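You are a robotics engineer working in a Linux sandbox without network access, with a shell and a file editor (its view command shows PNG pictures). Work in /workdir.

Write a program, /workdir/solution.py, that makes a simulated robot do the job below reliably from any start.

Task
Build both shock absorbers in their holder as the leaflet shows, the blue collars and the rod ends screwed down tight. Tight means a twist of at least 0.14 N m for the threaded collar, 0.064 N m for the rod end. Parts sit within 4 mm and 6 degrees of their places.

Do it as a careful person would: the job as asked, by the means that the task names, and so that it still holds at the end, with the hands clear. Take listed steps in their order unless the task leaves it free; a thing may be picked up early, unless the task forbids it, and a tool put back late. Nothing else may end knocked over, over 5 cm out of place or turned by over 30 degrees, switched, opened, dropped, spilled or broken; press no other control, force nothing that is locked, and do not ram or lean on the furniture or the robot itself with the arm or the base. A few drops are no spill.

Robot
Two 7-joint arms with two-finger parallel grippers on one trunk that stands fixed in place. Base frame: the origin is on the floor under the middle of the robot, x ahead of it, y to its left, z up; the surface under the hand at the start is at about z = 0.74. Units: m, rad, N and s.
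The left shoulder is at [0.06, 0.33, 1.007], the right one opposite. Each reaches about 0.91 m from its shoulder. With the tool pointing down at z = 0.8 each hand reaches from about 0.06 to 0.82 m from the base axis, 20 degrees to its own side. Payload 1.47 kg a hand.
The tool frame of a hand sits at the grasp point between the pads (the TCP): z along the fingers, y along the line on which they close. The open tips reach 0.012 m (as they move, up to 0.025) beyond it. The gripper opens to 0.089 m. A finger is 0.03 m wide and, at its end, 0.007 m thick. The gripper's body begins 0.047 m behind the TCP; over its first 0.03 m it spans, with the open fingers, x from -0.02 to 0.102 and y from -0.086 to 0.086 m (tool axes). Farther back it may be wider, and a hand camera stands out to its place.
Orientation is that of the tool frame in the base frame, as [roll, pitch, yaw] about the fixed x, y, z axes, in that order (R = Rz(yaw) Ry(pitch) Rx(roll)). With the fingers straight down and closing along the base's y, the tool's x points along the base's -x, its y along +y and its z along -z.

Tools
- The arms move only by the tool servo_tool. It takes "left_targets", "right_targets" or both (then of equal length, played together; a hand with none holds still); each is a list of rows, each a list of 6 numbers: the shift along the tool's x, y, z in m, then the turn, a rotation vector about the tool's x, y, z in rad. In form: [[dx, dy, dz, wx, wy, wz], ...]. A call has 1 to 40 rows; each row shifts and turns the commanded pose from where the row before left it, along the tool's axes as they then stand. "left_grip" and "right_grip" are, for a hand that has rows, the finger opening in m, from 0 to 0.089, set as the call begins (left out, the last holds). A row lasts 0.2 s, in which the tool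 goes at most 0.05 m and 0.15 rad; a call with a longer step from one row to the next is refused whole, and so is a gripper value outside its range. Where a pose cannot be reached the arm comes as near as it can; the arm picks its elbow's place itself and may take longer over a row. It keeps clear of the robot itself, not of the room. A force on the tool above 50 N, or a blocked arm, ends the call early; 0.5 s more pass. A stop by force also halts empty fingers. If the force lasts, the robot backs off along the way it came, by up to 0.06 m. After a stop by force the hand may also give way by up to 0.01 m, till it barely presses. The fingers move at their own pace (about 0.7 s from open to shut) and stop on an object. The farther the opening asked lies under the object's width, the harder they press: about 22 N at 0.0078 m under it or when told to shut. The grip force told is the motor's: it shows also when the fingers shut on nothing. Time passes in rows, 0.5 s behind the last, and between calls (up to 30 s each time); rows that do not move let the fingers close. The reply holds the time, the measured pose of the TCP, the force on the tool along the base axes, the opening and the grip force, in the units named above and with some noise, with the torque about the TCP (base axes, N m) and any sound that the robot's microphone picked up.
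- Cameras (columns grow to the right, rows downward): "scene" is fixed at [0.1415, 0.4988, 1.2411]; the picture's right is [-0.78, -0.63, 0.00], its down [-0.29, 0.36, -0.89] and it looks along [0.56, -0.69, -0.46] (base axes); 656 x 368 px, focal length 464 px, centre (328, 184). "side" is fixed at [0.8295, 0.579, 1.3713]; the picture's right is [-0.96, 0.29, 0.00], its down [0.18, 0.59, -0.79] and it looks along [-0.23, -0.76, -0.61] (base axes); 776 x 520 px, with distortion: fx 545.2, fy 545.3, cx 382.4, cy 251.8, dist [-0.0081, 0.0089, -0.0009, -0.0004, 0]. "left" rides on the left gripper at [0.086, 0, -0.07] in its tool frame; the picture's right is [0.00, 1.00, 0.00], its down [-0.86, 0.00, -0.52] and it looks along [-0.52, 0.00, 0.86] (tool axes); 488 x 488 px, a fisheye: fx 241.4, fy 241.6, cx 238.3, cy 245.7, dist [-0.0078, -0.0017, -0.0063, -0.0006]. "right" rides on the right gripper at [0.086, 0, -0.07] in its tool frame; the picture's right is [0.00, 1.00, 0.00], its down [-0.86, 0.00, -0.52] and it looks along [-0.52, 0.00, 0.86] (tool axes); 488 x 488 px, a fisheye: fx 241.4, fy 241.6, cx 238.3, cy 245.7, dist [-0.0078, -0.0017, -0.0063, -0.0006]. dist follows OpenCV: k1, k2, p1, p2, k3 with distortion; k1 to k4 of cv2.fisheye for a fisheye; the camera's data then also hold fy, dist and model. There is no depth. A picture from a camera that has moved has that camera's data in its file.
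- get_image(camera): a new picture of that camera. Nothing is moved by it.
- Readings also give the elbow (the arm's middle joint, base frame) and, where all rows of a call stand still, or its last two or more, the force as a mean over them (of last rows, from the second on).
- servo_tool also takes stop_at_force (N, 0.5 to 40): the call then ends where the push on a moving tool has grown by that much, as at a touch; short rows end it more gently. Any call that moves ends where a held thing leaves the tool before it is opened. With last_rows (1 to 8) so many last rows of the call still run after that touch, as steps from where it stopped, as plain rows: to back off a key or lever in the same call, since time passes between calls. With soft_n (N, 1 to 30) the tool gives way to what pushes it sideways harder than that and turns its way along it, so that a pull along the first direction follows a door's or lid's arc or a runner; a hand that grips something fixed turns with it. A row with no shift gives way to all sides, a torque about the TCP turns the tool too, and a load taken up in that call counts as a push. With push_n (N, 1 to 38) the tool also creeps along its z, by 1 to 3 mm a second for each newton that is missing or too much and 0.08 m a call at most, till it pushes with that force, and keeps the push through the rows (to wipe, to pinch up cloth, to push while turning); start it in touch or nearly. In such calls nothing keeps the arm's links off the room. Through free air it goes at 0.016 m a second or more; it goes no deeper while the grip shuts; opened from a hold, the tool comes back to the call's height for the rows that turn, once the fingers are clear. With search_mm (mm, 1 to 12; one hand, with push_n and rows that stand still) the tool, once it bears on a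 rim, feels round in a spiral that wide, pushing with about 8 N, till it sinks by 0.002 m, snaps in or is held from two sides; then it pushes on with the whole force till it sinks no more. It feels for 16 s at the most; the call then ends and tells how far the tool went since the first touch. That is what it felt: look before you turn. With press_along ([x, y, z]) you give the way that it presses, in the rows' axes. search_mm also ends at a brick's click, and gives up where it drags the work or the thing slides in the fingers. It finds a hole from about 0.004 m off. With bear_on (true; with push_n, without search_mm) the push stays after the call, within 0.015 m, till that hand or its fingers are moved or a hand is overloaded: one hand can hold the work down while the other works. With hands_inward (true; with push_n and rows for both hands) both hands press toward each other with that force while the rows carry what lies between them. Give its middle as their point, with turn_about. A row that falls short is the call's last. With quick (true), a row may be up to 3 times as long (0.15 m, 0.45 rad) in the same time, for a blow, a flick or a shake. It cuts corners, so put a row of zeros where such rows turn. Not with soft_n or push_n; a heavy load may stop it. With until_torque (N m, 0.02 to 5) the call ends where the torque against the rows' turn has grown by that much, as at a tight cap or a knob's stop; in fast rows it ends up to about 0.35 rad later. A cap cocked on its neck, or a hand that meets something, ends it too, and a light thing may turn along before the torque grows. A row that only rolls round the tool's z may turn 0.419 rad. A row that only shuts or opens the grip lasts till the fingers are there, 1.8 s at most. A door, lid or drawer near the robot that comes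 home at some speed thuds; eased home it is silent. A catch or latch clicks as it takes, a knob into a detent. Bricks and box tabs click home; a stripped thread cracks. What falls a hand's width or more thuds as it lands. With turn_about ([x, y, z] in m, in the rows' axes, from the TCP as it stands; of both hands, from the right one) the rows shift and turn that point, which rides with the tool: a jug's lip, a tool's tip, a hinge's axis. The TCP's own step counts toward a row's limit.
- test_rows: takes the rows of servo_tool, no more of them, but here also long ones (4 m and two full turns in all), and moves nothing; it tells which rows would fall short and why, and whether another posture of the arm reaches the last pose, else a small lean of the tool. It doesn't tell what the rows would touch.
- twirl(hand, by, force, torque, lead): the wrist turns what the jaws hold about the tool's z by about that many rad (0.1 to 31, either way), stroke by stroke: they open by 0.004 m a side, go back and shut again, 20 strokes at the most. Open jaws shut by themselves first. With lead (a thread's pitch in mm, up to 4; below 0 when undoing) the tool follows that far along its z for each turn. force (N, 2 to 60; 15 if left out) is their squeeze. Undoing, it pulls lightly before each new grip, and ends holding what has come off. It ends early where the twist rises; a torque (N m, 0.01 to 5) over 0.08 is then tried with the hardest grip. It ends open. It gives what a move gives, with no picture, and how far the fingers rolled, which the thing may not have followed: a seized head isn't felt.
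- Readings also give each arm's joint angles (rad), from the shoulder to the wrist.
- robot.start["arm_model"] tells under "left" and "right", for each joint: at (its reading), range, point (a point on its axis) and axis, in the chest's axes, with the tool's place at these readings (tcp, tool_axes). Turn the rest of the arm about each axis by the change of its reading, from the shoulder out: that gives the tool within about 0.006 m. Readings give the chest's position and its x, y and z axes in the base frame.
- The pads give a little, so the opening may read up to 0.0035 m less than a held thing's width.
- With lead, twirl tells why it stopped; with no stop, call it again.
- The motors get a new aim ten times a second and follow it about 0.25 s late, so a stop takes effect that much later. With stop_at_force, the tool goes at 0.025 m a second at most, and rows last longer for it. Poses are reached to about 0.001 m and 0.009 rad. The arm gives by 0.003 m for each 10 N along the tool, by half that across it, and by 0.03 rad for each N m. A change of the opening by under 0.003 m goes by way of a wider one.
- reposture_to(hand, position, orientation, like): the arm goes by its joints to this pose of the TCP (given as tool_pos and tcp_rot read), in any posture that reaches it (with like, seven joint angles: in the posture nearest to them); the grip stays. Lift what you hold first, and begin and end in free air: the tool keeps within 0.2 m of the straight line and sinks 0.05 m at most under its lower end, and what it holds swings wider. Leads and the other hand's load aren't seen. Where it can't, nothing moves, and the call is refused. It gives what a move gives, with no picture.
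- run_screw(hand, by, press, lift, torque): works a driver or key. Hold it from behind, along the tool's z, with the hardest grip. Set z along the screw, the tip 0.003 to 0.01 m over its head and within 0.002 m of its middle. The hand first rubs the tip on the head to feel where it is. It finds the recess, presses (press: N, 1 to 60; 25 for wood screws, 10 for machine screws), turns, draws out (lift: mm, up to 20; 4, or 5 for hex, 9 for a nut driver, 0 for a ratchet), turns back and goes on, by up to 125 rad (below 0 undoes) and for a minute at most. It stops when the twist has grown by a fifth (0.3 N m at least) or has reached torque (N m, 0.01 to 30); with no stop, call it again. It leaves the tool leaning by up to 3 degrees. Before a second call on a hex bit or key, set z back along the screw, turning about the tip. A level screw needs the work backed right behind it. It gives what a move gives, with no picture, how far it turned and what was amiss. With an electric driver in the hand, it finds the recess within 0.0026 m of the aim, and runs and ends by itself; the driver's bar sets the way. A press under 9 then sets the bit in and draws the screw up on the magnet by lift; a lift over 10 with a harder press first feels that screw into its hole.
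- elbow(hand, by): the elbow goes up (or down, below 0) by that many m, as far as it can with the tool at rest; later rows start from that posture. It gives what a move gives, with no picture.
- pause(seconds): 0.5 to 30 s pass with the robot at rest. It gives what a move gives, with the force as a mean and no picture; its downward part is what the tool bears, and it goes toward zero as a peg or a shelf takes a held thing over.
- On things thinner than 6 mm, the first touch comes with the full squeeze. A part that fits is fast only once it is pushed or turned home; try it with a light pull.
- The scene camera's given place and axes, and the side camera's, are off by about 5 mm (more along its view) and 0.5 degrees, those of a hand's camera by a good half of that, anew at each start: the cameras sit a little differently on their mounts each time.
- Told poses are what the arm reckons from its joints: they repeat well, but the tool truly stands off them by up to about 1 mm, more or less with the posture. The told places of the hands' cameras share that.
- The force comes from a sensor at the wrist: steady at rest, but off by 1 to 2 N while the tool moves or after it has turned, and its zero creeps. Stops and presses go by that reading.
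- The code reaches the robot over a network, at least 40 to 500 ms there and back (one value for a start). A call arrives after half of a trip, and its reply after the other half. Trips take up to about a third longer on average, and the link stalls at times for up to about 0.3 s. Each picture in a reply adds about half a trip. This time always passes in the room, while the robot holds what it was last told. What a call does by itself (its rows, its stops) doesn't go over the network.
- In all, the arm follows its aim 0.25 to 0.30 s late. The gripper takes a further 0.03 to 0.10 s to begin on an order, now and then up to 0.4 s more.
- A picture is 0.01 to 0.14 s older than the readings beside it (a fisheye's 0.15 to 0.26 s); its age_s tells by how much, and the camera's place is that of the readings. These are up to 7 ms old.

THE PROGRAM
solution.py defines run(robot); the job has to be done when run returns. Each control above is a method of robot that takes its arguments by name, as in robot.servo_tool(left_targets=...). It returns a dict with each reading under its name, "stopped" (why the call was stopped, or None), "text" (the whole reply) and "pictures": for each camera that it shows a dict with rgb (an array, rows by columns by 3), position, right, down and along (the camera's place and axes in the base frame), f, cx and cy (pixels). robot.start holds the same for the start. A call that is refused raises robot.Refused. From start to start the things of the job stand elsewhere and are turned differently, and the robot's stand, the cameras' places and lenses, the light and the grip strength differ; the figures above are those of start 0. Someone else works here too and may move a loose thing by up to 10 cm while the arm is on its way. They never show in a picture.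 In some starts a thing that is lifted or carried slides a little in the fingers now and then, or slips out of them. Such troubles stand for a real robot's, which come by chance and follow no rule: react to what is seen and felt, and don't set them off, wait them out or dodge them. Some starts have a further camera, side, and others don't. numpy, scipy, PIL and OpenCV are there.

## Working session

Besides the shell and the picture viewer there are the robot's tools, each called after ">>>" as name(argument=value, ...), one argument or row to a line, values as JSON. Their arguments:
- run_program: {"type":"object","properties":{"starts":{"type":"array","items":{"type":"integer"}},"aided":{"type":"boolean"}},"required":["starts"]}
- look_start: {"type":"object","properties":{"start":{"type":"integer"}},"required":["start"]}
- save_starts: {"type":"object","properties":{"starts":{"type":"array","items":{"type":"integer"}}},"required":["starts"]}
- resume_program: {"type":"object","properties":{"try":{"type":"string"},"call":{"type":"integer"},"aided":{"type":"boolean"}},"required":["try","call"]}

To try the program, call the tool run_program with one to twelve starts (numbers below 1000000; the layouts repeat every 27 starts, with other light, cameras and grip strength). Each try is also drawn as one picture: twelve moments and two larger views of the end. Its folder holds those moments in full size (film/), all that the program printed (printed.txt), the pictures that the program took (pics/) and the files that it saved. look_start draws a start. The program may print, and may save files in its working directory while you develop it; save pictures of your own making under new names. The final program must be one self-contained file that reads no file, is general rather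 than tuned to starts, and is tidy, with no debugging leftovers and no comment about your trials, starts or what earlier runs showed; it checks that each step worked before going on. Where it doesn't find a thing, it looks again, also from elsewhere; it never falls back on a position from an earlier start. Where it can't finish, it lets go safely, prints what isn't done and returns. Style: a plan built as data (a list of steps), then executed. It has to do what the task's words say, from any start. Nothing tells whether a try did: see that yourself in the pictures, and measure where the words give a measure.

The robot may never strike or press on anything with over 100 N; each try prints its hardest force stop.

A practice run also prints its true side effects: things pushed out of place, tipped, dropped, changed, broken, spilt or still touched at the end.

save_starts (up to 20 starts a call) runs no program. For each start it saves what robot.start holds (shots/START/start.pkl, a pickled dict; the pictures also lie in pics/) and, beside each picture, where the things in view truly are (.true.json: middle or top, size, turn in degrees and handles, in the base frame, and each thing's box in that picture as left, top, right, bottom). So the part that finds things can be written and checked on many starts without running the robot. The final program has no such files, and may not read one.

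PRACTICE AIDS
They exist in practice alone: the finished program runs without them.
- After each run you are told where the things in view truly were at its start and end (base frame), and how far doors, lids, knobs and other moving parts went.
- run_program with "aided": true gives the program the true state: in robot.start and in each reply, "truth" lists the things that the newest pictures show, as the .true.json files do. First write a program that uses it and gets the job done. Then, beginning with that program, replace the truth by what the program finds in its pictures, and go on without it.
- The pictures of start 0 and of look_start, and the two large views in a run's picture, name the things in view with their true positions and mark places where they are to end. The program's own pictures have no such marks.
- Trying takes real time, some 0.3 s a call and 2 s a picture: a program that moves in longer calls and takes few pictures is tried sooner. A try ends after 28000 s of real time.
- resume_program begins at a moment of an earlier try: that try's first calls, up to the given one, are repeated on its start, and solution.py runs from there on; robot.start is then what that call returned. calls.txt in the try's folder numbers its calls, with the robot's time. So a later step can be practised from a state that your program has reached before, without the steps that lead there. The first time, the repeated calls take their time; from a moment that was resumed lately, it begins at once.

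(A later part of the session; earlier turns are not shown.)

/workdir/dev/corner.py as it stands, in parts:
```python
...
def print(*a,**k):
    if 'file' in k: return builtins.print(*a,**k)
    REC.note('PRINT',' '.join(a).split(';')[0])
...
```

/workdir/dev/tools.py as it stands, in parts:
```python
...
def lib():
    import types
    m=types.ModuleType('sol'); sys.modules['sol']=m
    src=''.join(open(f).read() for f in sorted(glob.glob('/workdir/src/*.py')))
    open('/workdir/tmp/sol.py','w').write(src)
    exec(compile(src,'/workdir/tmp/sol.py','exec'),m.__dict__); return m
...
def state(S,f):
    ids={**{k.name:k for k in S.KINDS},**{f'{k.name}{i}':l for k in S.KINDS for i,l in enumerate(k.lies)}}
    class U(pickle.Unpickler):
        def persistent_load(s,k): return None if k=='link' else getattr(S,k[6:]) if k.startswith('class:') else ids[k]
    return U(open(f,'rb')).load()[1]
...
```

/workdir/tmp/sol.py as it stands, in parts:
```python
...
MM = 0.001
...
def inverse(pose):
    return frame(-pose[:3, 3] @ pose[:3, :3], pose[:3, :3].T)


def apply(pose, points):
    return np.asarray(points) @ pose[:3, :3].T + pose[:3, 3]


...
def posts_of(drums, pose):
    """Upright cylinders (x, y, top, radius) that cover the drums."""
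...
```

View /workdir/tmp/a.png

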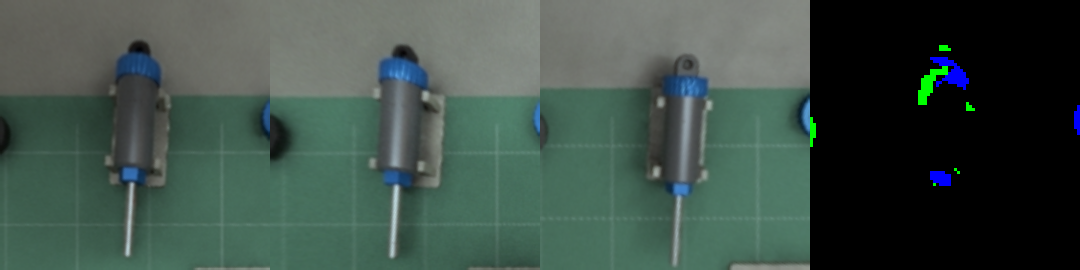

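```bash
cd /workdir; cat > tmp/t.py <<'EOF'
from tools import *
import re,collections
S=lib(); globals().update({k:v for k,v in vars(S).items() if not k.startswith('__')})
from scipy.cluster.hierarchy import fclusterdata
n=0; out=[]; real=[]
for d in sorted(glob.glob('/workdir/runs/0[2-4]*_*')):
    fs=sorted(glob.glob(d+'/state*.pkl'),key=lambda f:int(re.findall(r'\d+',f)[-1]))
    if len(fs)<2 or not fs[0].endswith('state0.pkl'): continue
    try: b=state(S,fs[1])['bench']; C=np.array([c for c in b.clutter if c[3]>3.9*MM]); P=[np.array(posts_of(t.kind.drums,t.pose)) for t in b.things]
    except Exception as e: continue
    n+=1; lab=fclusterdata(C[:,:2],0.01,'distance')
    for l in set(lab):
        c=C[lab==l]; g=[(cdist(c[:,:2],p[:,:2])-p[:,3]).min() for p in P]; m=apply(inverse(b.holder),c[:,:3]).mean(0)/MM
        isreal=m[1]>365 or (abs(m[0]-110)<25 and abs(abs(m[1])-262)<25)
        if isreal: real.append(round(min(g)/MM))
        elif min(g)<0.06: out.append(f"{d.split('/')[-1]} {b.things[np.argmin(g)].kind.name.split()[-1]} gap{min(g)/MM:.0f} n{len(c)} {m[:2].round()}")
print(n,sorted(real)[:15]); print('; '.join(out))
EOF
./py tmp/t.py; grep -B7 -A5 "arm was blocked" runs/044_start235/calls.log | sed 's/ stops so far.*//' | cut -c1-175 | head -18
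```

```text
93 [14, 14, 15, 16, 16, 17, 18, 19, 19, 20, 20, 21, 24, 25, 25]
025_start0 body gap2 n1 [ 27. 151.]; 025_start0 body gap1 n1 [ 39. 147.]; 025_start0 body gap1 n1 [  5. 159.]; 025_start0 body gap1 n1 [ 16. 155.]; 025_start0 body gap0 n1 [ -7. 163.]; 025_start0 body gap2 n1 [ 36. 176.]; 025_start0 body gap1 n1 [ 47. 172.]; 025_start0 body gap1 n1 [ 14. 184.]; 025_start0 body gap1 n1 [ 25. 180.]; 025_start0 body gap0 n1 [  2. 188.]; 025_start0 body gap2 n1 [   5. -151.]; 025_start0 body gap1 n1 [  17. -152.]; 025_start0 body gap1 n1 [  -7. -150.]; 025_start0 body gap1 n1 [ -19. -149.]; 025_start0 body gap0 n1 [ -31. -148.]; 025_start0 body gap0 n1 [ -33. -174.]; 025_start0 body gap1 n1 [ -21. -175.]; 025_start0 body gap1 n1 [  -9. -176.]; 025_start0 body gap2 n1 [   3. -177.]; 025_start0 body gap1 n1 [  15. -178.]; 025_start3 body gap1 n1 [ 24. 109.]; 025_start3 body gap1 n1 [ 35. 104.]; 025_start3 body gap2 n1 [ 46. 100.]; 025_start3 body gap1 n1 [57. 95.]; 025_start3 body gap0 n1 [ 13. 114.]; 025_start3 body gap0 n1 [ 23. 138.]; 025_start3 body gap1 n1 [ 34. 133.]; 025_start3 body gap1 n1 [ 45. 128.]; 025_start3 body gap2 n1 [ 56. 124.]; 025_start3 body gap1 n1 [ 67. 119.]; 025_start3 body gap1 n1 [-116. -117.]; 025_start3 body gap2 n1 [-105. -122.]; 025_start3 body gap1 n1 [ -94. -127.]; 025_start3 body gap0 n1 [-137. -106.]; 025_start3 body gap1 n1 [-126. -112.]; 025_start3 body gap2 n1 [-116. -145.]; 025_start3 body gap1 n1 [-105. -150.]; 025_start3 body gap1 n1 [-138. -135.]; 025_start3 body gap1 n1 [-127. -140.]; 025_start3 body gap0 n1 [-148. -130.]; 025_start5 spring gap7 n3 [-22. 313.]; 025_start5 spring gap10 n2 [-100.   28.]; 025_start5 body gap2 n1 [-11. 165.]; 025_start5 body gap1 n1 [ -0. 169.]; 025_start5 body gap1 n1 [-34. 156.]; 025_start5 body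 gap1 n1 [-23. 160.]; 025_start5 body gap0 n1 [-45. 152.]; 025_start5 body gap0 n1 [-36. 128.]; 025_start5 body gap1 n1 [-24. 132.]; 025_start5 body gap1 n1 [-13. 136.]; 025_start5 body gap2 n1 [ -2. 140.]; 025_start5 body gap1 n1 [  9. 145.]; 025_start5 body gap1 n1 [ -45. -126.]; 025_start5 body gap2 n1 [ -33. -124.]; 025_start5 body gap0 n1 [ -68. -131.]; 025_start5 body gap1 n1 [ -57. -129.]; 025_start5 body gap1 n1 [ -21. -121.]; 025_start5 body gap2 n1 [ -28. -149.]; 025_start5 body gap1 n1 [ -16. -147.]; 025_start5 body gap0 n1 [ -63. -157.]; 025_start5 body gap1 n1 [ -51. -154.]; 025_start5 body gap1 n1 [ -39. -152.]; 026_start10 body gap1 n1 [-29. 142.]; 026_start10 body gap1 n1 [-18. 140.]; 026_start10 body gap1 n1 [ -7. 138.]; 026_start10 body gap1 n1 [  4. 137.]; 026_start10 body gap1 n1 [-40. 144.]; 026_start10 body gap1 n1 [-33. 116.]; 026_start10 body gap1 n1 [-22. 115.]; 026_start10 body gap1 n1 [-44. 118.]; 026_start10 body gap1 n1 [-11. 113.]; 026_start10 body gap1 n1 [ -0. 111.]; 026_start10 body gap1 n1 [-24. -99.]; 026_start10 body gap1 n1 [-13. -98.]; 026_start10 body gap1 n1 [ -46. -101.]; 026_start10 body gap1 n1 [ -35. -100.]; 026_start10 body gap1 n1 [ -57. -101.]; 026_start10 body gap1 n1 [ -22. -125.]; 026_start10 body gap1 n1 [ -11. -124.]; 026_start10 body gap1 n1 [ -44. -127.]; 026_start10 body gap1 n1 [ -33. -126.]; 026_start10 body gap1 n1 [ -55. -127.]; 026_start10 spring gap15 n3 [  84. -388.]; 026_start12 body gap1 n1 [ -91. -108.]; 026_start12 body gap1 n1 [ -80. -107.]; 026_start12 body gap1 n1 [ -69. -107.]; 026_start12 body gap1 n1 [ -58. -106.]; 026_start12 body gap1 n1 [ -47. -106.]; 026_start12 body gap1 n1 [ -90. -134.]; 026_start12 body gap1 n1 [ -79. -133.]; 026_start12 body gap1 n1 [ -68. -133.]; 026_start12 body gap1 n1 [ -57.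 -132.]; 026_start12 body gap1 n1 [ -46. -132.]; 026_start12 body gap1 n1 [-148.  122.]; 026_start12 body gap1 n1 [-137.  121.]; 026_start12 body gap1 n1 [-126.  120.]; 026_start12 body gap1 n1 [-115.  119.]; 026_start12 body gap1 n1 [-104.  117.]; 026_start12 body gap1 n1 [-134.  147.]; 026_start12 body gap1 n1 [-123.  146.]; 026_start12 body gap1 n1 [-145.  148.]; 026_start12 body gap1 n1 [-112.  144.]; 026_start12 body gap1 n1 [-101.  143.]; 026_start17 body gap1 n1 [  -0. -114.]; 026_start17 body gap1 n1 [  11. -114.]; 026_start17 body gap1 n1 [ -33. -114.]; 026_start17 body gap1 n1 [ -22. -114.]; 026_start17 body gap1 n1 [ -11. -114.]; 026_start17 body gap1 n1 [  -0. -140.]; 026_start17 body gap1 n1 [  11. -140.]; 026_start17 body gap1 n1 [ -33. -140.]; 026_start17 body gap1 n1 [ -22. -140.]; 026_start17 body gap1 n1 [ -11. -140.]; 026_start17 body gap1 n1 [-68. 164.]; 026_start17 body gap1 n1 [-57. 165.]; 026_start17 body gap1 n1 [-79. 164.]; 026_start17 body gap1 n1 [-101.  163.]; 026_start17 body gap1 n1 [-90. 164.]; 026_start17 body gap1 n1 [-67. 138.]; 026_start17 body gap1 n1 [-56. 139.]; 026_start17 body gap1 n1 [-89. 138.]; 026_start17 body gap1 n1 [-78. 138.]; 026_start17 body gap1 n1 [-100.  137.]; 026_start19 body gap1 n1 [  5. 107.]; 026_start19 body gap1 n1 [ 16. 106.]; 026_start19 body gap1 n1 [ -6. 109.]; 026_start19 body gap1 n1 [ 27. 105.]; 026_start19 body gap1 n1 [ 38. 103.]; 026_start19 body gap1 n1 [ 30. 130.]; 026_start19 body gap1 n1 [ 41. 129.]; 026_start19 body gap1 n1 [  8. 133.]; 026_start19 body gap1 n1 [ 19. 132.]; 026_start19 body gap1 n1 [ -2. 135.]; 026_start19 body gap1 n1 [ -34. -123.]; 026_start19 body gap1 n1 [ -24. -127.]; 026_start19 body gap1 n1 [ -14. -131.]; 026_start19 body gap1 n1 [  -3. -135.]; 026_start19 body gap1 n1 [   7.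 -139.]; 026_start19 body gap1 n1 [ -13. -159.]; 026_start19 body gap1 n1 [  -2. -163.]; 026_start19 body gap1 n1 [ -44. -147.]; 026_start19 body gap1 n1 [ -33. -151.]; 026_start19 body gap1 n1 [ -23. -155.]; 026_start21 body gap1 n1 [   3. -111.]; 026_start21 body gap1 n1 [  14. -109.]; 026_start21 body gap1 n1 [  -8. -113.]; 026_start21 body gap1 n1 [ -19. -114.]; 026_start21 body gap1 n1 [  25. -108.]; 026_start21 body gap1 n1 [   7. -137.]; 026_start21 body gap1 n1 [  18. -135.]; 026_start21 body gap1 n1 [ -15. -140.]; 026_start21 body gap1 n1 [  -4. -138.]; 026_start21 body gap1 n1 [  29. -133.]; 026_start21 body gap1 n1 [-20.  96.]; 026_start21 body gap1 n1 [-10. 101.]; 026_start21 body gap1 n1 [ 10. 110.]; 026_start21 body gap1 n1 [ 20. 115.]; 026_start21 body gap1 n1 [  0. 105.]; 026_start21 body gap1 n1 [ -1. 134.]; 026_start21 body gap1 n1 [  9. 138.]; 026_start21 body gap1 n1 [-21. 124.]; 026_start21 body gap1 n1 [-11. 129.]; 026_start21 body gap1 n1 [-31. 119.]; 026_start21 spring gap13 n3 [-50. 354.]; 026_start22 body gap1 n1 [ 12. 165.]; 026_start22 body gap1 n1 [ 22. 169.]; 026_start22 body gap1 n1 [  2. 161.]; 026_start22 body gap1 n1 [ -8. 157.]; 026_start22 body gap1 n1 [-19. 153.]; 026_start22 body gap1 n1 [  3. 189.]; 026_start22 body gap1 n1 [ 13. 193.]; 026_start22 body gap1 n1 [-18. 181.]; 026_start22 body gap1 n1 [ -7. 185.]; 026_start22 body gap1 n1 [-28. 178.]; 026_start22 body gap1 n1 [  49. -115.]; 026_start22 body gap1 n1 [  60. -117.]; 026_start22 body gap1 n1 [  39. -114.]; 026_start22 body gap1 n1 [  28. -112.]; 026_start22 body gap1 n1 [  71. -118.]; 026_start22 body gap1 n1 [  24. -138.]; 026_start22 body gap1 n1 [  35. -140.]; 026_start22 body gap1 n1 [  57. -142.]; 026_start22 body gap1 n1 [  68. -144.]; 026_start22 body gap1 n1 [  46.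 -141.]; 026_start7 body gap1 n1 [ -94. -162.]; 026_start7 body gap1 n1 [ -83. -161.]; 026_start7 body gap1 n1 [ -72. -161.]; 026_start7 body gap1 n1 [ -61. -160.]; 026_start7 body gap1 n1 [ -50. -159.]; 026_start7 body gap1 n1 [ -59. -186.]; 026_start7 body gap1 n1 [ -48. -185.]; 026_start7 body gap1 n1 [ -70. -187.]; 026_start7 body gap1 n1 [ -92. -188.]; 026_start7 body gap1 n1 [ -81. -187.]; 026_start7 body gap1 n1 [ 26. 187.]; 026_start7 body gap1 n1 [ 37. 184.]; 026_start7 body gap1 n1 [ 58. 178.]; 026_start7 body gap1 n1 [ 69. 175.]; 026_start7 body gap1 n1 [ 48. 181.]; 026_start7 body gap1 n1 [ 20. 161.]; 026_start7 body gap1 n1 [ 30. 159.]; 026_start7 body gap1 n1 [ 52. 153.]; 026_start7 body gap1 n1 [ 62. 150.]; 026_start7 body gap1 n1 [ 41. 156.]; 026_start9 body gap1 n1 [  0. 159.]; 026_start9 body gap1 n1 [ 11. 160.]; 026_start9 body gap1 n1 [-22. 157.]; 026_start9 body gap1 n1 [-11. 158.]; 026_start9 body gap1 n1 [-33. 156.]; 026_start9 body gap1 n1 [  2. 133.]; 026_start9 body gap1 n1 [ 13. 134.]; 026_start9 body gap1 n1 [-19. 131.]; 026_start9 body gap1 n1 [ -9. 132.]; 026_start9 body gap1 n1 [-30. 130.]; 026_start9 body gap1 n1 [  -4. -122.]; 026_start9 body gap1 n1 [   7. -122.]; 026_start9 body gap1 n1 [ -37. -122.]; 026_start9 body gap1 n1 [ -26. -122.]; 026_start9 body gap1 n1 [ -15. -122.]; 026_start9 body gap1 n1 [  -3. -148.]; 026_start9 body gap1 n1 [   8. -148.]; 026_start9 body gap1 n1 [ -36. -148.]; 026_start9 body gap1 n1 [ -25. -148.]; 026_start9 body gap1 n1 [ -14. -148.]; 027_start13 body gap1 n1 [-92.  93.]; 027_start13 body gap1 n1 [-82.  97.]; 027_start13 body gap1 n1 [-113.   85.]; 027_start13 body gap1 n1 [-102.   89.]; 027_start13 body gap1 n1 [-123.   81.]; 027_start13 body gap1 n1 [-112.  113.]; 027_start13 body gap1 n1 [-101.  117.];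 027_start13 body gap1 n1 [-132.  105.]; 027_start13 body gap1 n1 [-122.  109.]; 027_start13 body gap1 n1 [-91. 121.]; 027_start13 body gap1 n1 [ -24. -124.]; 027_start13 body gap1 n1 [ -13. -127.]; 027_start13 body gap1 n1 [ -55. -116.]; 027_start13 body gap1 n1 [ -45. -119.]; 027_start13 body gap1 n1 [ -34. -121.]; 027_start13 body gap1 n1 [ -41. -147.]; 027_start13 body gap1 n1 [ -30. -149.]; 027_start13 body gap1 n1 [ -62. -141.]; 027_start13 body gap1 n1 [ -52. -144.]; 027_start13 body gap1 n1 [ -20. -152.]; 027_start14 body gap1 n1 [   7. -163.]; 027_start14 body gap1 n1 [  17. -161.]; 027_start14 body gap1 n1 [  -4. -165.]; 027_start14 body gap1 n1 [ -15. -167.]; 027_start14 body gap1 n1 [ -26. -169.]; 027_start14 body gap1 n1 [ -21. -195.]; 027_start14 body gap1 n1 [ -10. -193.]; 027_start14 body gap1 n1 [   0. -191.]; 027_start14 body gap1 n1 [  11. -189.]; 027_start14 body gap1 n1 [  22. -187.]; 027_start14 body gap1 n1 [ 12. 123.]; 027_start14 body gap1 n1 [ 23. 125.]; 027_start14 body gap1 n1 [-21. 118.]; 027_start14 body gap1 n1 [-10. 120.]; 027_start14 body gap1 n1 [  1. 121.]; 027_start14 body gap1 n1 [ -3. 147.]; 027_start14 body gap1 n1 [  8. 149.]; 027_start14 body gap1 n1 [-14. 145.]; 027_start14 body gap1 n1 [-25. 144.]; 027_start14 body gap1 n1 [ 19. 150.]; 027_start14 spring gap14 n2 [ 26. 256.]; 027_start15 body gap1 n1 [-111.  140.]; 027_start15 body gap1 n1 [-101.  142.]; 027_start15 body gap1 n1 [-90. 144.]; 027_start15 body gap1 n1 [-79. 146.]; 027_start15 body gap1 n1 [-68. 148.]; 027_start15 body gap1 n1 [-105.  167.]; 027_start15 body gap1 n1 [-94. 169.]; 027_start15 body gap1 n1 [-84. 171.]; 027_start15 body gap1 n1 [-73. 173.]; 027_start15 body gap1 n1 [-116.  165.]; 027_start15 body gap1 n1 [-114. -129.]; 027_start15 body gap1 n1 [-103. -132.];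 027_start15 body gap1 n1 [-135. -124.]; 027_start15 body gap1 n1 [-124. -127.]; 027_start15 body gap1 n1 [ -92. -135.]; 027_start15 body gap1 n1 [-107. -104.]; 027_start15 body gap1 n1 [ -97. -107.]; 027_start15 body gap1 n1 [-118. -102.]; 027_start15 body gap1 n1 [ -86. -109.]; 027_start15 body gap1 n1 [-129.  -99.]; 027_start29 body gap1 n1 [ -67. -160.]; 027_start29 body gap1 n1 [ -56. -158.]; 027_start29 body gap1 n1 [ -78. -161.]; 027_start29 body gap1 n1 [ -46. -157.]; 027_start29 body gap1 n1 [ -35. -156.]; 027_start29 body gap1 n1 [ -64. -186.]; 027_start29 body gap1 n1 [ -53. -184.]; 027_start29 body gap1 n1 [ -42. -183.]; 027_start29 body gap1 n1 [ -75. -187.]; 027_start29 body gap1 n1 [ -31. -181.]; 027_start29 body gap1 n1 [-129.  118.]; 027_start29 body gap1 n1 [-119.  112.]; 027_start29 body gap1 n1 [-110.  107.]; 027_start29 body gap1 n1 [-139.  123.]; 027_start29 body gap1 n1 [-100.  102.]; 027_start29 body gap1 n1 [-97. 130.]; 027_start29 body gap1 n1 [-87. 125.]; 027_start29 body gap1 n1 [-117.  141.]; 027_start29 body gap1 n1 [-107.  135.]; 027_start29 body gap1 n1 [-126.  146.]; 027_start30 body gap1 n1 [ 17. 112.]; 027_start30 body gap1 n1 [ 27. 108.]; 027_start30 body gap1 n1 [ 37. 104.]; 027_start30 body gap1 n1 [ 47. 100.]; 027_start30 body gap1 n1 [57. 95.]; 027_start30 body gap1 n1 [ 37. 132.]; 027_start30 body gap1 n1 [ 47. 128.]; 027_start30 body gap1 n1 [ 27. 136.]; 027_start30 body gap1 n1 [ 57. 124.]; 027_start30 body gap1 n1 [ 67. 119.]; 027_start30 body gap1 n1 [-144. -132.]; 027_start30 body gap1 n1 [-134. -137.]; 027_start30 body gap1 n1 [-124. -142.]; 027_start30 body gap1 n1 [-114. -147.]; 027_start30 body gap1 n1 [-104. -152.]; 027_start30 body gap1 n1 [-132. -109.]; 027_start30 body gap1 n1 [-123. -114.]; 027_start30 body gap1 n1 [-103.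 -123.]; 027_start30 body gap1 n1 [ -93. -128.]; 027_start30 body gap1 n1 [-113. -119.]; 027_start35 body gap1 n1 [-36. 170.]; 027_start35 body gap1 n1 [-25. 167.]; 027_start35 body gap1 n1 [-14. 163.]; 027_start35 body gap1 n1 [ -4. 160.]; 027_start35 body gap1 n1 [  7. 157.]; 027_start35 body gap1 n1 [  4. 185.]; 027_start35 body gap1 n1 [ 14. 182.]; 027_start35 body gap1 n1 [-18. 191.]; 027_start35 body gap1 n1 [ -7. 188.]; 027_start35 body gap1 n1 [-28. 195.]; 027_start35 spring gap14 n14 [-150. -351.]; 027_start35 spring gap30 n17 [-154. -377.]; 027_start35 body gap1 n1 [  36. -190.]; 027_start35 body gap1 n1 [  47. -189.]; 027_start35 body gap1 n1 [  14. -190.]; 027_start35 body gap1 n1 [  25. -190.]; 027_start35 body gap1 n1 [   3. -190.]; 027_start35 body gap1 n1 [   2. -164.]; 027_start35 body gap1 n1 [  13. -164.]; 027_start35 body gap1 n1 [  24. -164.]; 027_start35 body gap1 n1 [  35. -164.]; 027_start35 body gap1 n1 [  46. -163.]; 027_start36 body gap1 n1 [ -15. -122.]; 027_start36 body gap1 n1 [  -4. -122.]; 027_start36 body gap1 n1 [ -37. -122.]; 027_start36 body gap1 n1 [ -26. -122.]; 027_start36 body gap1 n1 [   7. -122.]; 027_start36 body gap1 n1 [ -15. -148.]; 027_start36 body gap1 n1 [  -4. -148.]; 027_start36 body gap1 n1 [ -37. -148.]; 027_start36 body gap1 n1 [ -26. -148.]; 027_start36 body gap1 n1 [   7. -148.]; 027_start36 spring gap16 n2 [-127.  265.]; 027_start36 body gap1 n1 [  0. 159.]; 027_start36 body gap1 n1 [ 11. 160.]; 027_start36 body gap1 n1 [-22. 157.]; 027_start36 body gap1 n1 [-11. 158.]; 027_start36 body gap1 n1 [-33. 156.]; 027_start36 body gap1 n1 [  2. 133.]; 027_start36 body gap1 n1 [ 13. 134.]; 027_start36 body gap1 n1 [-20. 131.]; 027_start36 body gap1 n1 [ -9. 132.]; 027_start36 body gap1 n1 [-31. 130.]; 027_start38 spring gap10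 n2 [ 83. -81.]; 027_start38 body gap1 n1 [ -34. -158.]; 027_start38 body gap1 n1 [ -23. -158.]; 027_start38 body gap1 n1 [ -56. -157.]; 027_start38 body gap1 n1 [ -45. -157.]; 027_start38 body gap1 n1 [ -67. -157.]; 027_start38 body gap1 n1 [ -46. -183.]; 027_start38 body gap1 n1 [ -35. -184.]; 027_start38 body gap1 n1 [ -24. -184.]; 027_start38 body gap1 n1 [ -68. -183.]; 027_start38 body gap1 n1 [ -57. -183.]; 027_start38 body gap1 n1 [-68. 122.]; 027_start38 body gap1 n1 [-58. 126.]; 027_start38 body gap1 n1 [-48. 129.]; 027_start38 body gap1 n1 [-37. 133.]; 027_start38 body gap1 n1 [-27. 137.]; 027_start38 body gap1 n1 [-77. 147.]; 027_start38 body gap1 n1 [-67. 150.]; 027_start38 body gap1 n1 [-56. 154.]; 027_start38 body gap1 n1 [-46. 158.]; 027_start38 body gap1 n1 [-36. 161.]; 028_start31 body gap1 n1 [ -5. 113.]; 028_start31 body gap1 n1 [  6. 115.]; 028_start31 body gap1 n1 [ 27. 120.]; 028_start31 body gap1 n1 [ 38. 122.]; 028_start31 body gap1 n1 [ 16. 117.]; 028_start31 body gap1 n1 [ 22. 145.]; 028_start31 body gap1 n1 [ 32. 147.]; 028_start31 body gap1 n1 [  0. 141.]; 028_start31 body gap1 n1 [ 11. 143.]; 028_start31 body gap1 n1 [-11. 138.]; 028_start31 body gap1 n1 [ -69. -173.]; 028_start31 body gap1 n1 [ -59. -169.]; 028_start31 body gap1 n1 [ -79. -178.]; 028_start31 body gap1 n1 [ -49. -164.]; 028_start31 body gap1 n1 [ -39. -160.]; 028_start31 body gap1 n1 [ -69. -201.]; 028_start31 body gap1 n1 [ -59. -197.]; 028_start31 body gap1 n1 [ -49. -192.]; 028_start31 body gap1 n1 [ -39. -188.]; 028_start31 body gap1 n1 [ -29. -183.]; 028_start31 spring gap23 n9 [ 105. -371.]; 028_start31 spring gap11 n6 [-219.    1.]; 028_start32 body gap1 n1 [-12. 137.]; 028_start32 body gap1 n1 [ -1. 141.]; 028_start32 body gap1 n1 [-22. 133.]; 028_start32 body gap1 n1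 [-32. 129.]; 028_start32 body gap1 n1 [  9. 145.]; 028_start32 body gap1 n1 [-31. 158.]; 028_start32 body gap1 n1 [-21. 162.]; 028_start32 body gap1 n1 [-41. 154.]; 028_start32 body gap1 n1 [-11. 166.]; 028_start32 body gap1 n1 [ -0. 169.]; 028_start32 body gap1 n1 [ -31. -124.]; 028_start32 body gap1 n1 [ -21. -121.]; 028_start32 body gap1 n1 [ -53. -128.]; 028_start32 body gap1 n1 [ -42. -126.]; 028_start32 body gap1 n1 [ -64. -131.]; 028_start32 body gap1 n1 [ -58. -156.]; 028_start32 body gap1 n1 [ -47. -154.]; 028_start32 body gap1 n1 [ -37. -151.]; 028_start32 body gap1 n1 [ -26. -149.]; 028_start32 body gap1 n1 [ -15. -147.]; 028_start33 body gap1 n1 [ -32. -139.]; 028_start33 body gap1 n1 [ -23. -133.]; 028_start33 body gap1 n1 [ -13. -127.]; 028_start33 body gap1 n1 [  -4. -121.]; 028_start33 body gap1 n1 [   5. -115.]; 028_start33 body gap1 n1 [ -18. -161.]; 028_start33 body gap1 n1 [  -9. -155.]; 028_start33 body gap1 n1 [   1. -149.]; 028_start33 body gap1 n1 [  10. -143.]; 028_start33 body gap1 n1 [  19. -137.]; 028_start33 spring gap5 n5 [  45. -258.]; 028_start33 body gap1 n1 [-49. 173.]; 028_start33 body gap1 n1 [-38. 170.]; 028_start33 body gap1 n1 [-17. 164.]; 028_start33 body gap1 n1 [ -7. 161.]; 028_start33 body gap1 n1 [-28. 167.]; 028_start33 body gap1 n1 [-56. 148.]; 028_start33 body gap1 n1 [-45. 145.]; 028_start33 body gap1 n1 [-35. 142.]; 028_start33 body gap1 n1 [-24. 139.]; 028_start33 body gap1 n1 [-13. 136.]; 028_start37 body gap1 n1 [ -6. 138.]; 028_start37 body gap1 n1 [  4. 137.]; 028_start37 body gap1 n1 [-17. 140.]; 028_start37 body gap1 n1 [-28. 142.]; 028_start37 body gap1 n1 [-39. 144.]; 028_start37 body gap1 n1 [-21. 114.]; 028_start37 body gap1 n1 [-11. 113.]; 028_start37 body gap1 n1 [-43. 118.]; 028_start37 body gap1 n1 [-32. 116.];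 028_start37 body gap1 n1 [  0. 111.]; 028_start37 body gap1 n1 [-24. -99.]; 028_start37 body gap1 n1 [-13. -98.]; 028_start37 body gap1 n1 [ -46. -101.]; 028_start37 body gap1 n1 [ -35. -100.]; 028_start37 body gap1 n1 [ -57. -101.]; 028_start37 body gap1 n1 [ -22. -125.]; 028_start37 body gap1 n1 [ -11. -124.]; 028_start37 body gap1 n1 [ -44. -127.]; 028_start37 body gap1 n1 [ -33. -126.]; 028_start37 body gap1 n1 [ -55. -127.]; 028_start38 body gap1 n1 [ -67. -157.]; 028_start38 body gap1 n1 [ -56. -158.]; 028_start38 body gap1 n1 [ -45. -158.]; 028_start38 body gap1 n1 [ -34. -158.]; 028_start38 body gap1 n1 [ -23. -158.]; 028_start38 body gap1 n1 [ -46. -184.]; 028_start38 body gap1 n1 [ -35. -184.]; 028_start38 body gap1 n1 [ -24. -184.]; 028_start38 body gap1 n1 [ -68. -183.]; 028_start38 body gap1 n1 [ -57. -184.]; 028_start38 body gap1 n1 [-77. 146.]; 028_start38 body gap1 n1 [-66. 150.]; 028_start38 body gap1 n1 [-56. 154.]; 028_start38 body gap1 n1 [-46. 157.]; 028_start38 body gap1 n1 [-35. 161.]; 028_start38 body gap1 n1 [-47. 129.]; 028_start38 body gap1 n1 [-37. 133.]; 028_start38 body gap1 n1 [-68. 122.]; 028_start38 body gap1 n1 [-58. 125.]; 028_start38 body gap1 n1 [-27. 137.]; 029_start43 body gap1 n1 [ 87. 140.]; 029_start43 body gap1 n1 [ 98. 141.]; 029_start43 body gap1 n1 [ 65. 138.]; 029_start43 body gap1 n1 [ 76. 139.]; 029_start43 body gap1 n1 [ 54. 137.]; 029_start43 body gap1 n1 [ 89. 114.]; 029_start43 body gap1 n1 [100. 115.]; 029_start43 body gap1 n1 [ 67. 112.]; 029_start43 body gap1 n1 [ 78. 113.]; 029_start43 body gap1 n1 [ 56. 111.]; 029_start43 body gap1 n1 [ -46. -161.]; 029_start43 body gap1 n1 [ -36. -160.]; 029_start43 body gap1 n1 [ -25. -159.]; 029_start43 body gap1 n1 [ -14. -157.]; 029_start43 body gap1 n1 [ -57. -163.]; 029_start43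 body gap1 n1 [ -43. -187.]; 029_start43 body gap1 n1 [ -32. -186.]; 029_start43 body gap1 n1 [ -21. -184.]; 029_start43 body gap1 n1 [ -54. -189.]; 029_start43 body gap1 n1 [ -10. -183.]; 029_start45 body gap1 n1 [ -8. 176.]; 029_start45 body gap1 n1 [  2. 172.]; 029_start45 body gap1 n1 [ 13. 168.]; 029_start45 body gap1 n1 [ 23. 164.]; 029_start45 body gap1 n1 [ 33. 160.]; 029_start45 body gap1 n1 [ 13. 140.]; 029_start45 body gap1 n1 [ 24. 136.]; 029_start45 body gap1 n1 [ -7. 148.]; 029_start45 body gap1 n1 [  3. 144.]; 029_start45 body gap1 n1 [-17. 152.]; 029_start45 spring gap12 n3 [ 73. -87.]; 029_start45 body gap1 n1 [ -81. -126.]; 029_start45 body gap1 n1 [ -71. -129.]; 029_start45 body gap1 n1 [-103. -121.]; 029_start45 body gap1 n1 [ -92. -123.]; 029_start45 body gap1 n1 [-113. -118.]; 029_start45 body gap1 n1 [ -75. -101.]; 029_start45 body gap1 n1 [ -64. -104.]; 029_start45 body gap1 n1 [-96. -96.]; 029_start45 body gap1 n1 [-85. -98.]; 029_start45 body gap1 n1 [-107.  -93.]; 029_start46 body gap1 n1 [ -6. 109.]; 029_start46 body gap1 n1 [  5. 108.]; 029_start46 body gap1 n1 [ 16. 107.]; 029_start46 body gap1 n1 [ 26. 106.]; 029_start46 body gap1 n1 [ 37. 104.]; 029_start46 body gap1 n1 [ -4. 135.]; 029_start46 body gap1 n1 [  7. 134.]; 029_start46 body gap1 n1 [ 18. 133.]; 029_start46 body gap1 n1 [ 29. 132.]; 029_start46 body gap1 n1 [ 40. 130.]; 029_start46 body gap1 n1 [ -13. -131.]; 029_start46 body gap1 n1 [  -3. -135.]; 029_start46 body gap1 n1 [   7. -139.]; 029_start46 body gap1 n1 [ -34. -123.]; 029_start46 body gap1 n1 [ -23. -127.]; 029_start46 body gap1 n4 [  -9. -164.]; 029_start46 body gap1 n1 [ -43. -147.]; 029_start46 body gap1 n1 [ -33. -151.]; 029_start46 body gap1 n1 [ -23. -155.]; 029_start46 spring gap50 n8 [-224. -293.]; 029_start47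 body gap1 n1 [ 48. 110.]; 029_start47 body gap1 n1 [ 58. 108.]; 029_start47 body gap1 n1 [ 69. 106.]; 029_start47 body gap1 n1 [ 80. 103.]; 029_start47 body gap1 n1 [ 91. 101.]; 029_start47 body gap1 n1 [ 53. 136.]; 029_start47 body gap1 n1 [ 64. 133.]; 029_start47 body gap1 n1 [ 75. 131.]; 029_start47 body gap1 n1 [ 85. 129.]; 029_start47 body gap1 n1 [ 96. 126.]; 029_start47 body gap1 n1 [ -25. -160.]; 029_start47 body gap1 n1 [ -14. -160.]; 029_start47 body gap1 n1 [ -47. -160.]; 029_start47 body gap1 n1 [ -36. -160.]; 029_start47 body gap1 n1 [  -3. -160.]; 029_start47 body gap1 n1 [ -25. -134.]; 029_start47 body gap1 n1 [ -14. -134.]; 029_start47 body gap1 n1 [ -47. -134.]; 029_start47 body gap1 n1 [ -36. -134.]; 029_start47 body gap1 n1 [  -3. -134.]; 029_start47 spring gap47 n6 [-116. -376.]; 029_start47 spring gap20 n20 [-177. -332.]; 029_start49 body gap1 n1 [-27. 178.]; 029_start49 body gap1 n1 [-17. 182.]; 029_start49 body gap1 n1 [ -7. 185.]; 029_start49 body gap1 n1 [  4. 189.]; 029_start49 body gap1 n1 [ 14. 193.]; 029_start49 body gap1 n1 [-19. 153.]; 029_start49 body gap1 n1 [ -8. 157.]; 029_start49 body gap1 n1 [  2. 161.]; 029_start49 body gap1 n1 [ 12. 164.]; 029_start49 body gap1 n1 [ 23. 168.]; 029_start49 body gap1 n1 [  38. -113.]; 029_start49 body gap1 n1 [  49. -115.]; 029_start49 body gap1 n1 [  27. -112.]; 029_start49 body gap1 n1 [  60. -116.]; 029_start49 body gap1 n1 [  71. -117.]; 029_start49 body gap1 n4 [  64. -145.]; 029_start49 body gap1 n1 [  25. -138.]; 029_start49 body gap1 n1 [  36. -139.]; 029_start49 body gap1 n1 [  46. -140.]; 029_start50 body gap1 n1 [-113.   29.]; 029_start50 body gap1 n1 [-103.   25.]; 029_start50 body gap1 n1 [-144.   41.]; 029_start50 body gap1 n1 [-134.   37.]; 029_start50 body gap1 n1 [-124.   33.]; 029_start50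 body gap1 n1 [-153.   16.]; 029_start50 body gap1 n1 [-143.   12.]; 029_start50 body gap1 n1 [-133.    8.]; 029_start50 body gap1 n1 [-123.    4.]; 029_start50 body gap1 n1 [-112.    1.]; 029_start50 body gap1 n1 [ -36. -155.]; 029_start50 body gap1 n1 [ -25. -152.]; 029_start50 body gap1 n1 [ -58. -159.]; 029_start50 body gap1 n1 [ -47. -157.]; 029_start50 body gap1 n1 [ -68. -162.]; 029_start50 body gap1 n1 [ -63. -187.]; 029_start50 body gap1 n1 [ -52. -185.]; 029_start50 body gap1 n1 [ -41. -182.]; 029_start50 body gap1 n1 [ -31. -180.]; 029_start50 body gap1 n1 [ -20. -178.]; 029_start51 body gap1 n1 [-24. 110.]; 029_start51 body gap1 n1 [-15. 115.]; 029_start51 body gap1 n1 [-43.  99.]; 029_start51 body gap1 n1 [-34. 104.]; 029_start51 body gap1 n1 [-53.  93.]; 029_start51 body gap1 n1 [-56. 121.]; 029_start51 body gap1 n1 [-47. 127.]; 029_start51 body gap1 n1 [-66. 116.]; 029_start51 body gap1 n1 [-37. 132.]; 029_start51 body gap1 n1 [-28. 138.]; 029_start51 spring gap9 n2 [-151. -245.]; 029_start51 body gap1 n1 [  31. -145.]; 029_start51 body gap1 n1 [  42. -143.]; 029_start51 body gap1 n1 [  20. -146.]; 029_start51 body gap1 n1 [  53. -142.]; 029_start51 body gap1 n1 [   9. -148.]; 029_start51 body gap1 n1 [  39. -117.]; 029_start51 body gap1 n1 [  50. -116.]; 029_start51 body gap1 n1 [   6. -122.]; 029_start51 body gap1 n1 [  17. -120.]; 029_start51 body gap1 n1 [  28. -119.]; 029_start54 body gap1 n1 [ -2. 162.]; 029_start54 body gap1 n1 [  8. 158.]; 029_start54 body gap1 n1 [ 19. 155.]; 029_start54 body gap1 n1 [ 29. 151.]; 029_start54 body gap1 n1 [ 39. 147.]; 029_start54 body gap1 n1 [  7. 187.]; 029_start54 body gap1 n1 [ 17. 183.]; 029_start54 body gap1 n1 [ 27. 179.]; 029_start54 body gap1 n1 [ 38. 176.]; 029_start54 body gap1 n1 [ 48. 172.]; 029_start54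 body gap1 n1 [   7. -152.]; 029_start54 body gap1 n1 [  18. -153.]; 029_start54 body gap1 n1 [ -15. -150.]; 029_start54 body gap1 n1 [  -4. -151.]; 029_start54 body gap1 n1 [ -26. -149.]; 029_start54 body gap1 n1 [   5. -178.]; 029_start54 body gap1 n1 [  16. -178.]; 029_start54 body gap1 n1 [ -17. -176.]; 029_start54 body gap1 n1 [  -6. -177.]; 029_start54 body gap1 n1 [ -28. -175.]; 030_start62 spring gap17 n28 [-154. -368.]; 030_start63 spring gap17 n2 [-127.  266.]; 030_start68 spring gap15 n2 [ 26. 257.]; 030_start75 spring gap13 n5 [-51. 355.]; 032_start159 body gap7 n1 [  50. -148.]; 044_start240 collar gap19 n15 [ 193. -265.]; 044_start241 body gap2 n2 [-148. -133.]
558 t1211.8 servo l n=3 p[630.5,-17.3,949.6] az48.1 l0.2 F[-0.1,0.2,0.0] T[-0.02,0.01,0.0] w31.2/0.1
# ===== start the right rod end (after call 558)
559 t1214.8 repos l  p[379.3,360.9,1019.5] az-0.0 l0.2 F[0.3,0.6,-0.1] T[-0.06,0.07,-0.02] w31.2/0.1
560 t1217.8 repos r  p[805.6,-314.0,821.7] az43.6 l52.1 F[-0.4,0.3,-0.6] T[0.01,-0.07,-0.04] w45.6/0.0
561 t1218.8 servo r n=1 grip=0.031 p[804.7,-313.7,821.3] az43.7 l52.0 F[-0.2,0.5,-0.6] T[-0.01,-0.04,-0.05] w30.7/0.0
562 get_image camera=right
# sight rod end True [812.7, -306.6, 740.0] z[0.0, 0.0, 1.0] yaw92.2 no truth
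563 t1220.2 servo r n=1 p[804.4,-315.3,807.3] az46.7 l51.8 F[-0.4,0.6,-0.7] T[-0.01,-0.08,-0.08] w30.7/0.1 stopped=stopped in row 1 (right hand): the arm was blocked; the comm
# PRINT start the right rod end: the right hand did not get there: stopped in row 1 (right hand): the arm was blocked; the commanded pose is now the measured one
564 t1223.6 servo r n=14 p[804.1,-314.9,940.6] az46.7 l51.7 F[0.2,0.6,-0.9] T[0.0,-0.03,-0.02] w30.7/0.1
565 t1225.4 repos r  p[802.8,-312.8,822.6] az32.4 l52.0 F[-0.2,0.6,-0.6] T[-0.03,-0.05,-0.07] w30.7/0.1
566 t1226.2 servo r n=1 grip=0.031 p[803.0,-313.0,822.1] az32.4 l51.9 F[0.0,0.6,-0.7] T[-0.02,-0.05,-0.05] w30.7/0.0
567 get_image camera=right
# sight rod end True [812.7, -306.6, 740.0] z[0.0, 0.0, 1.0] yaw93.4 no truth
```

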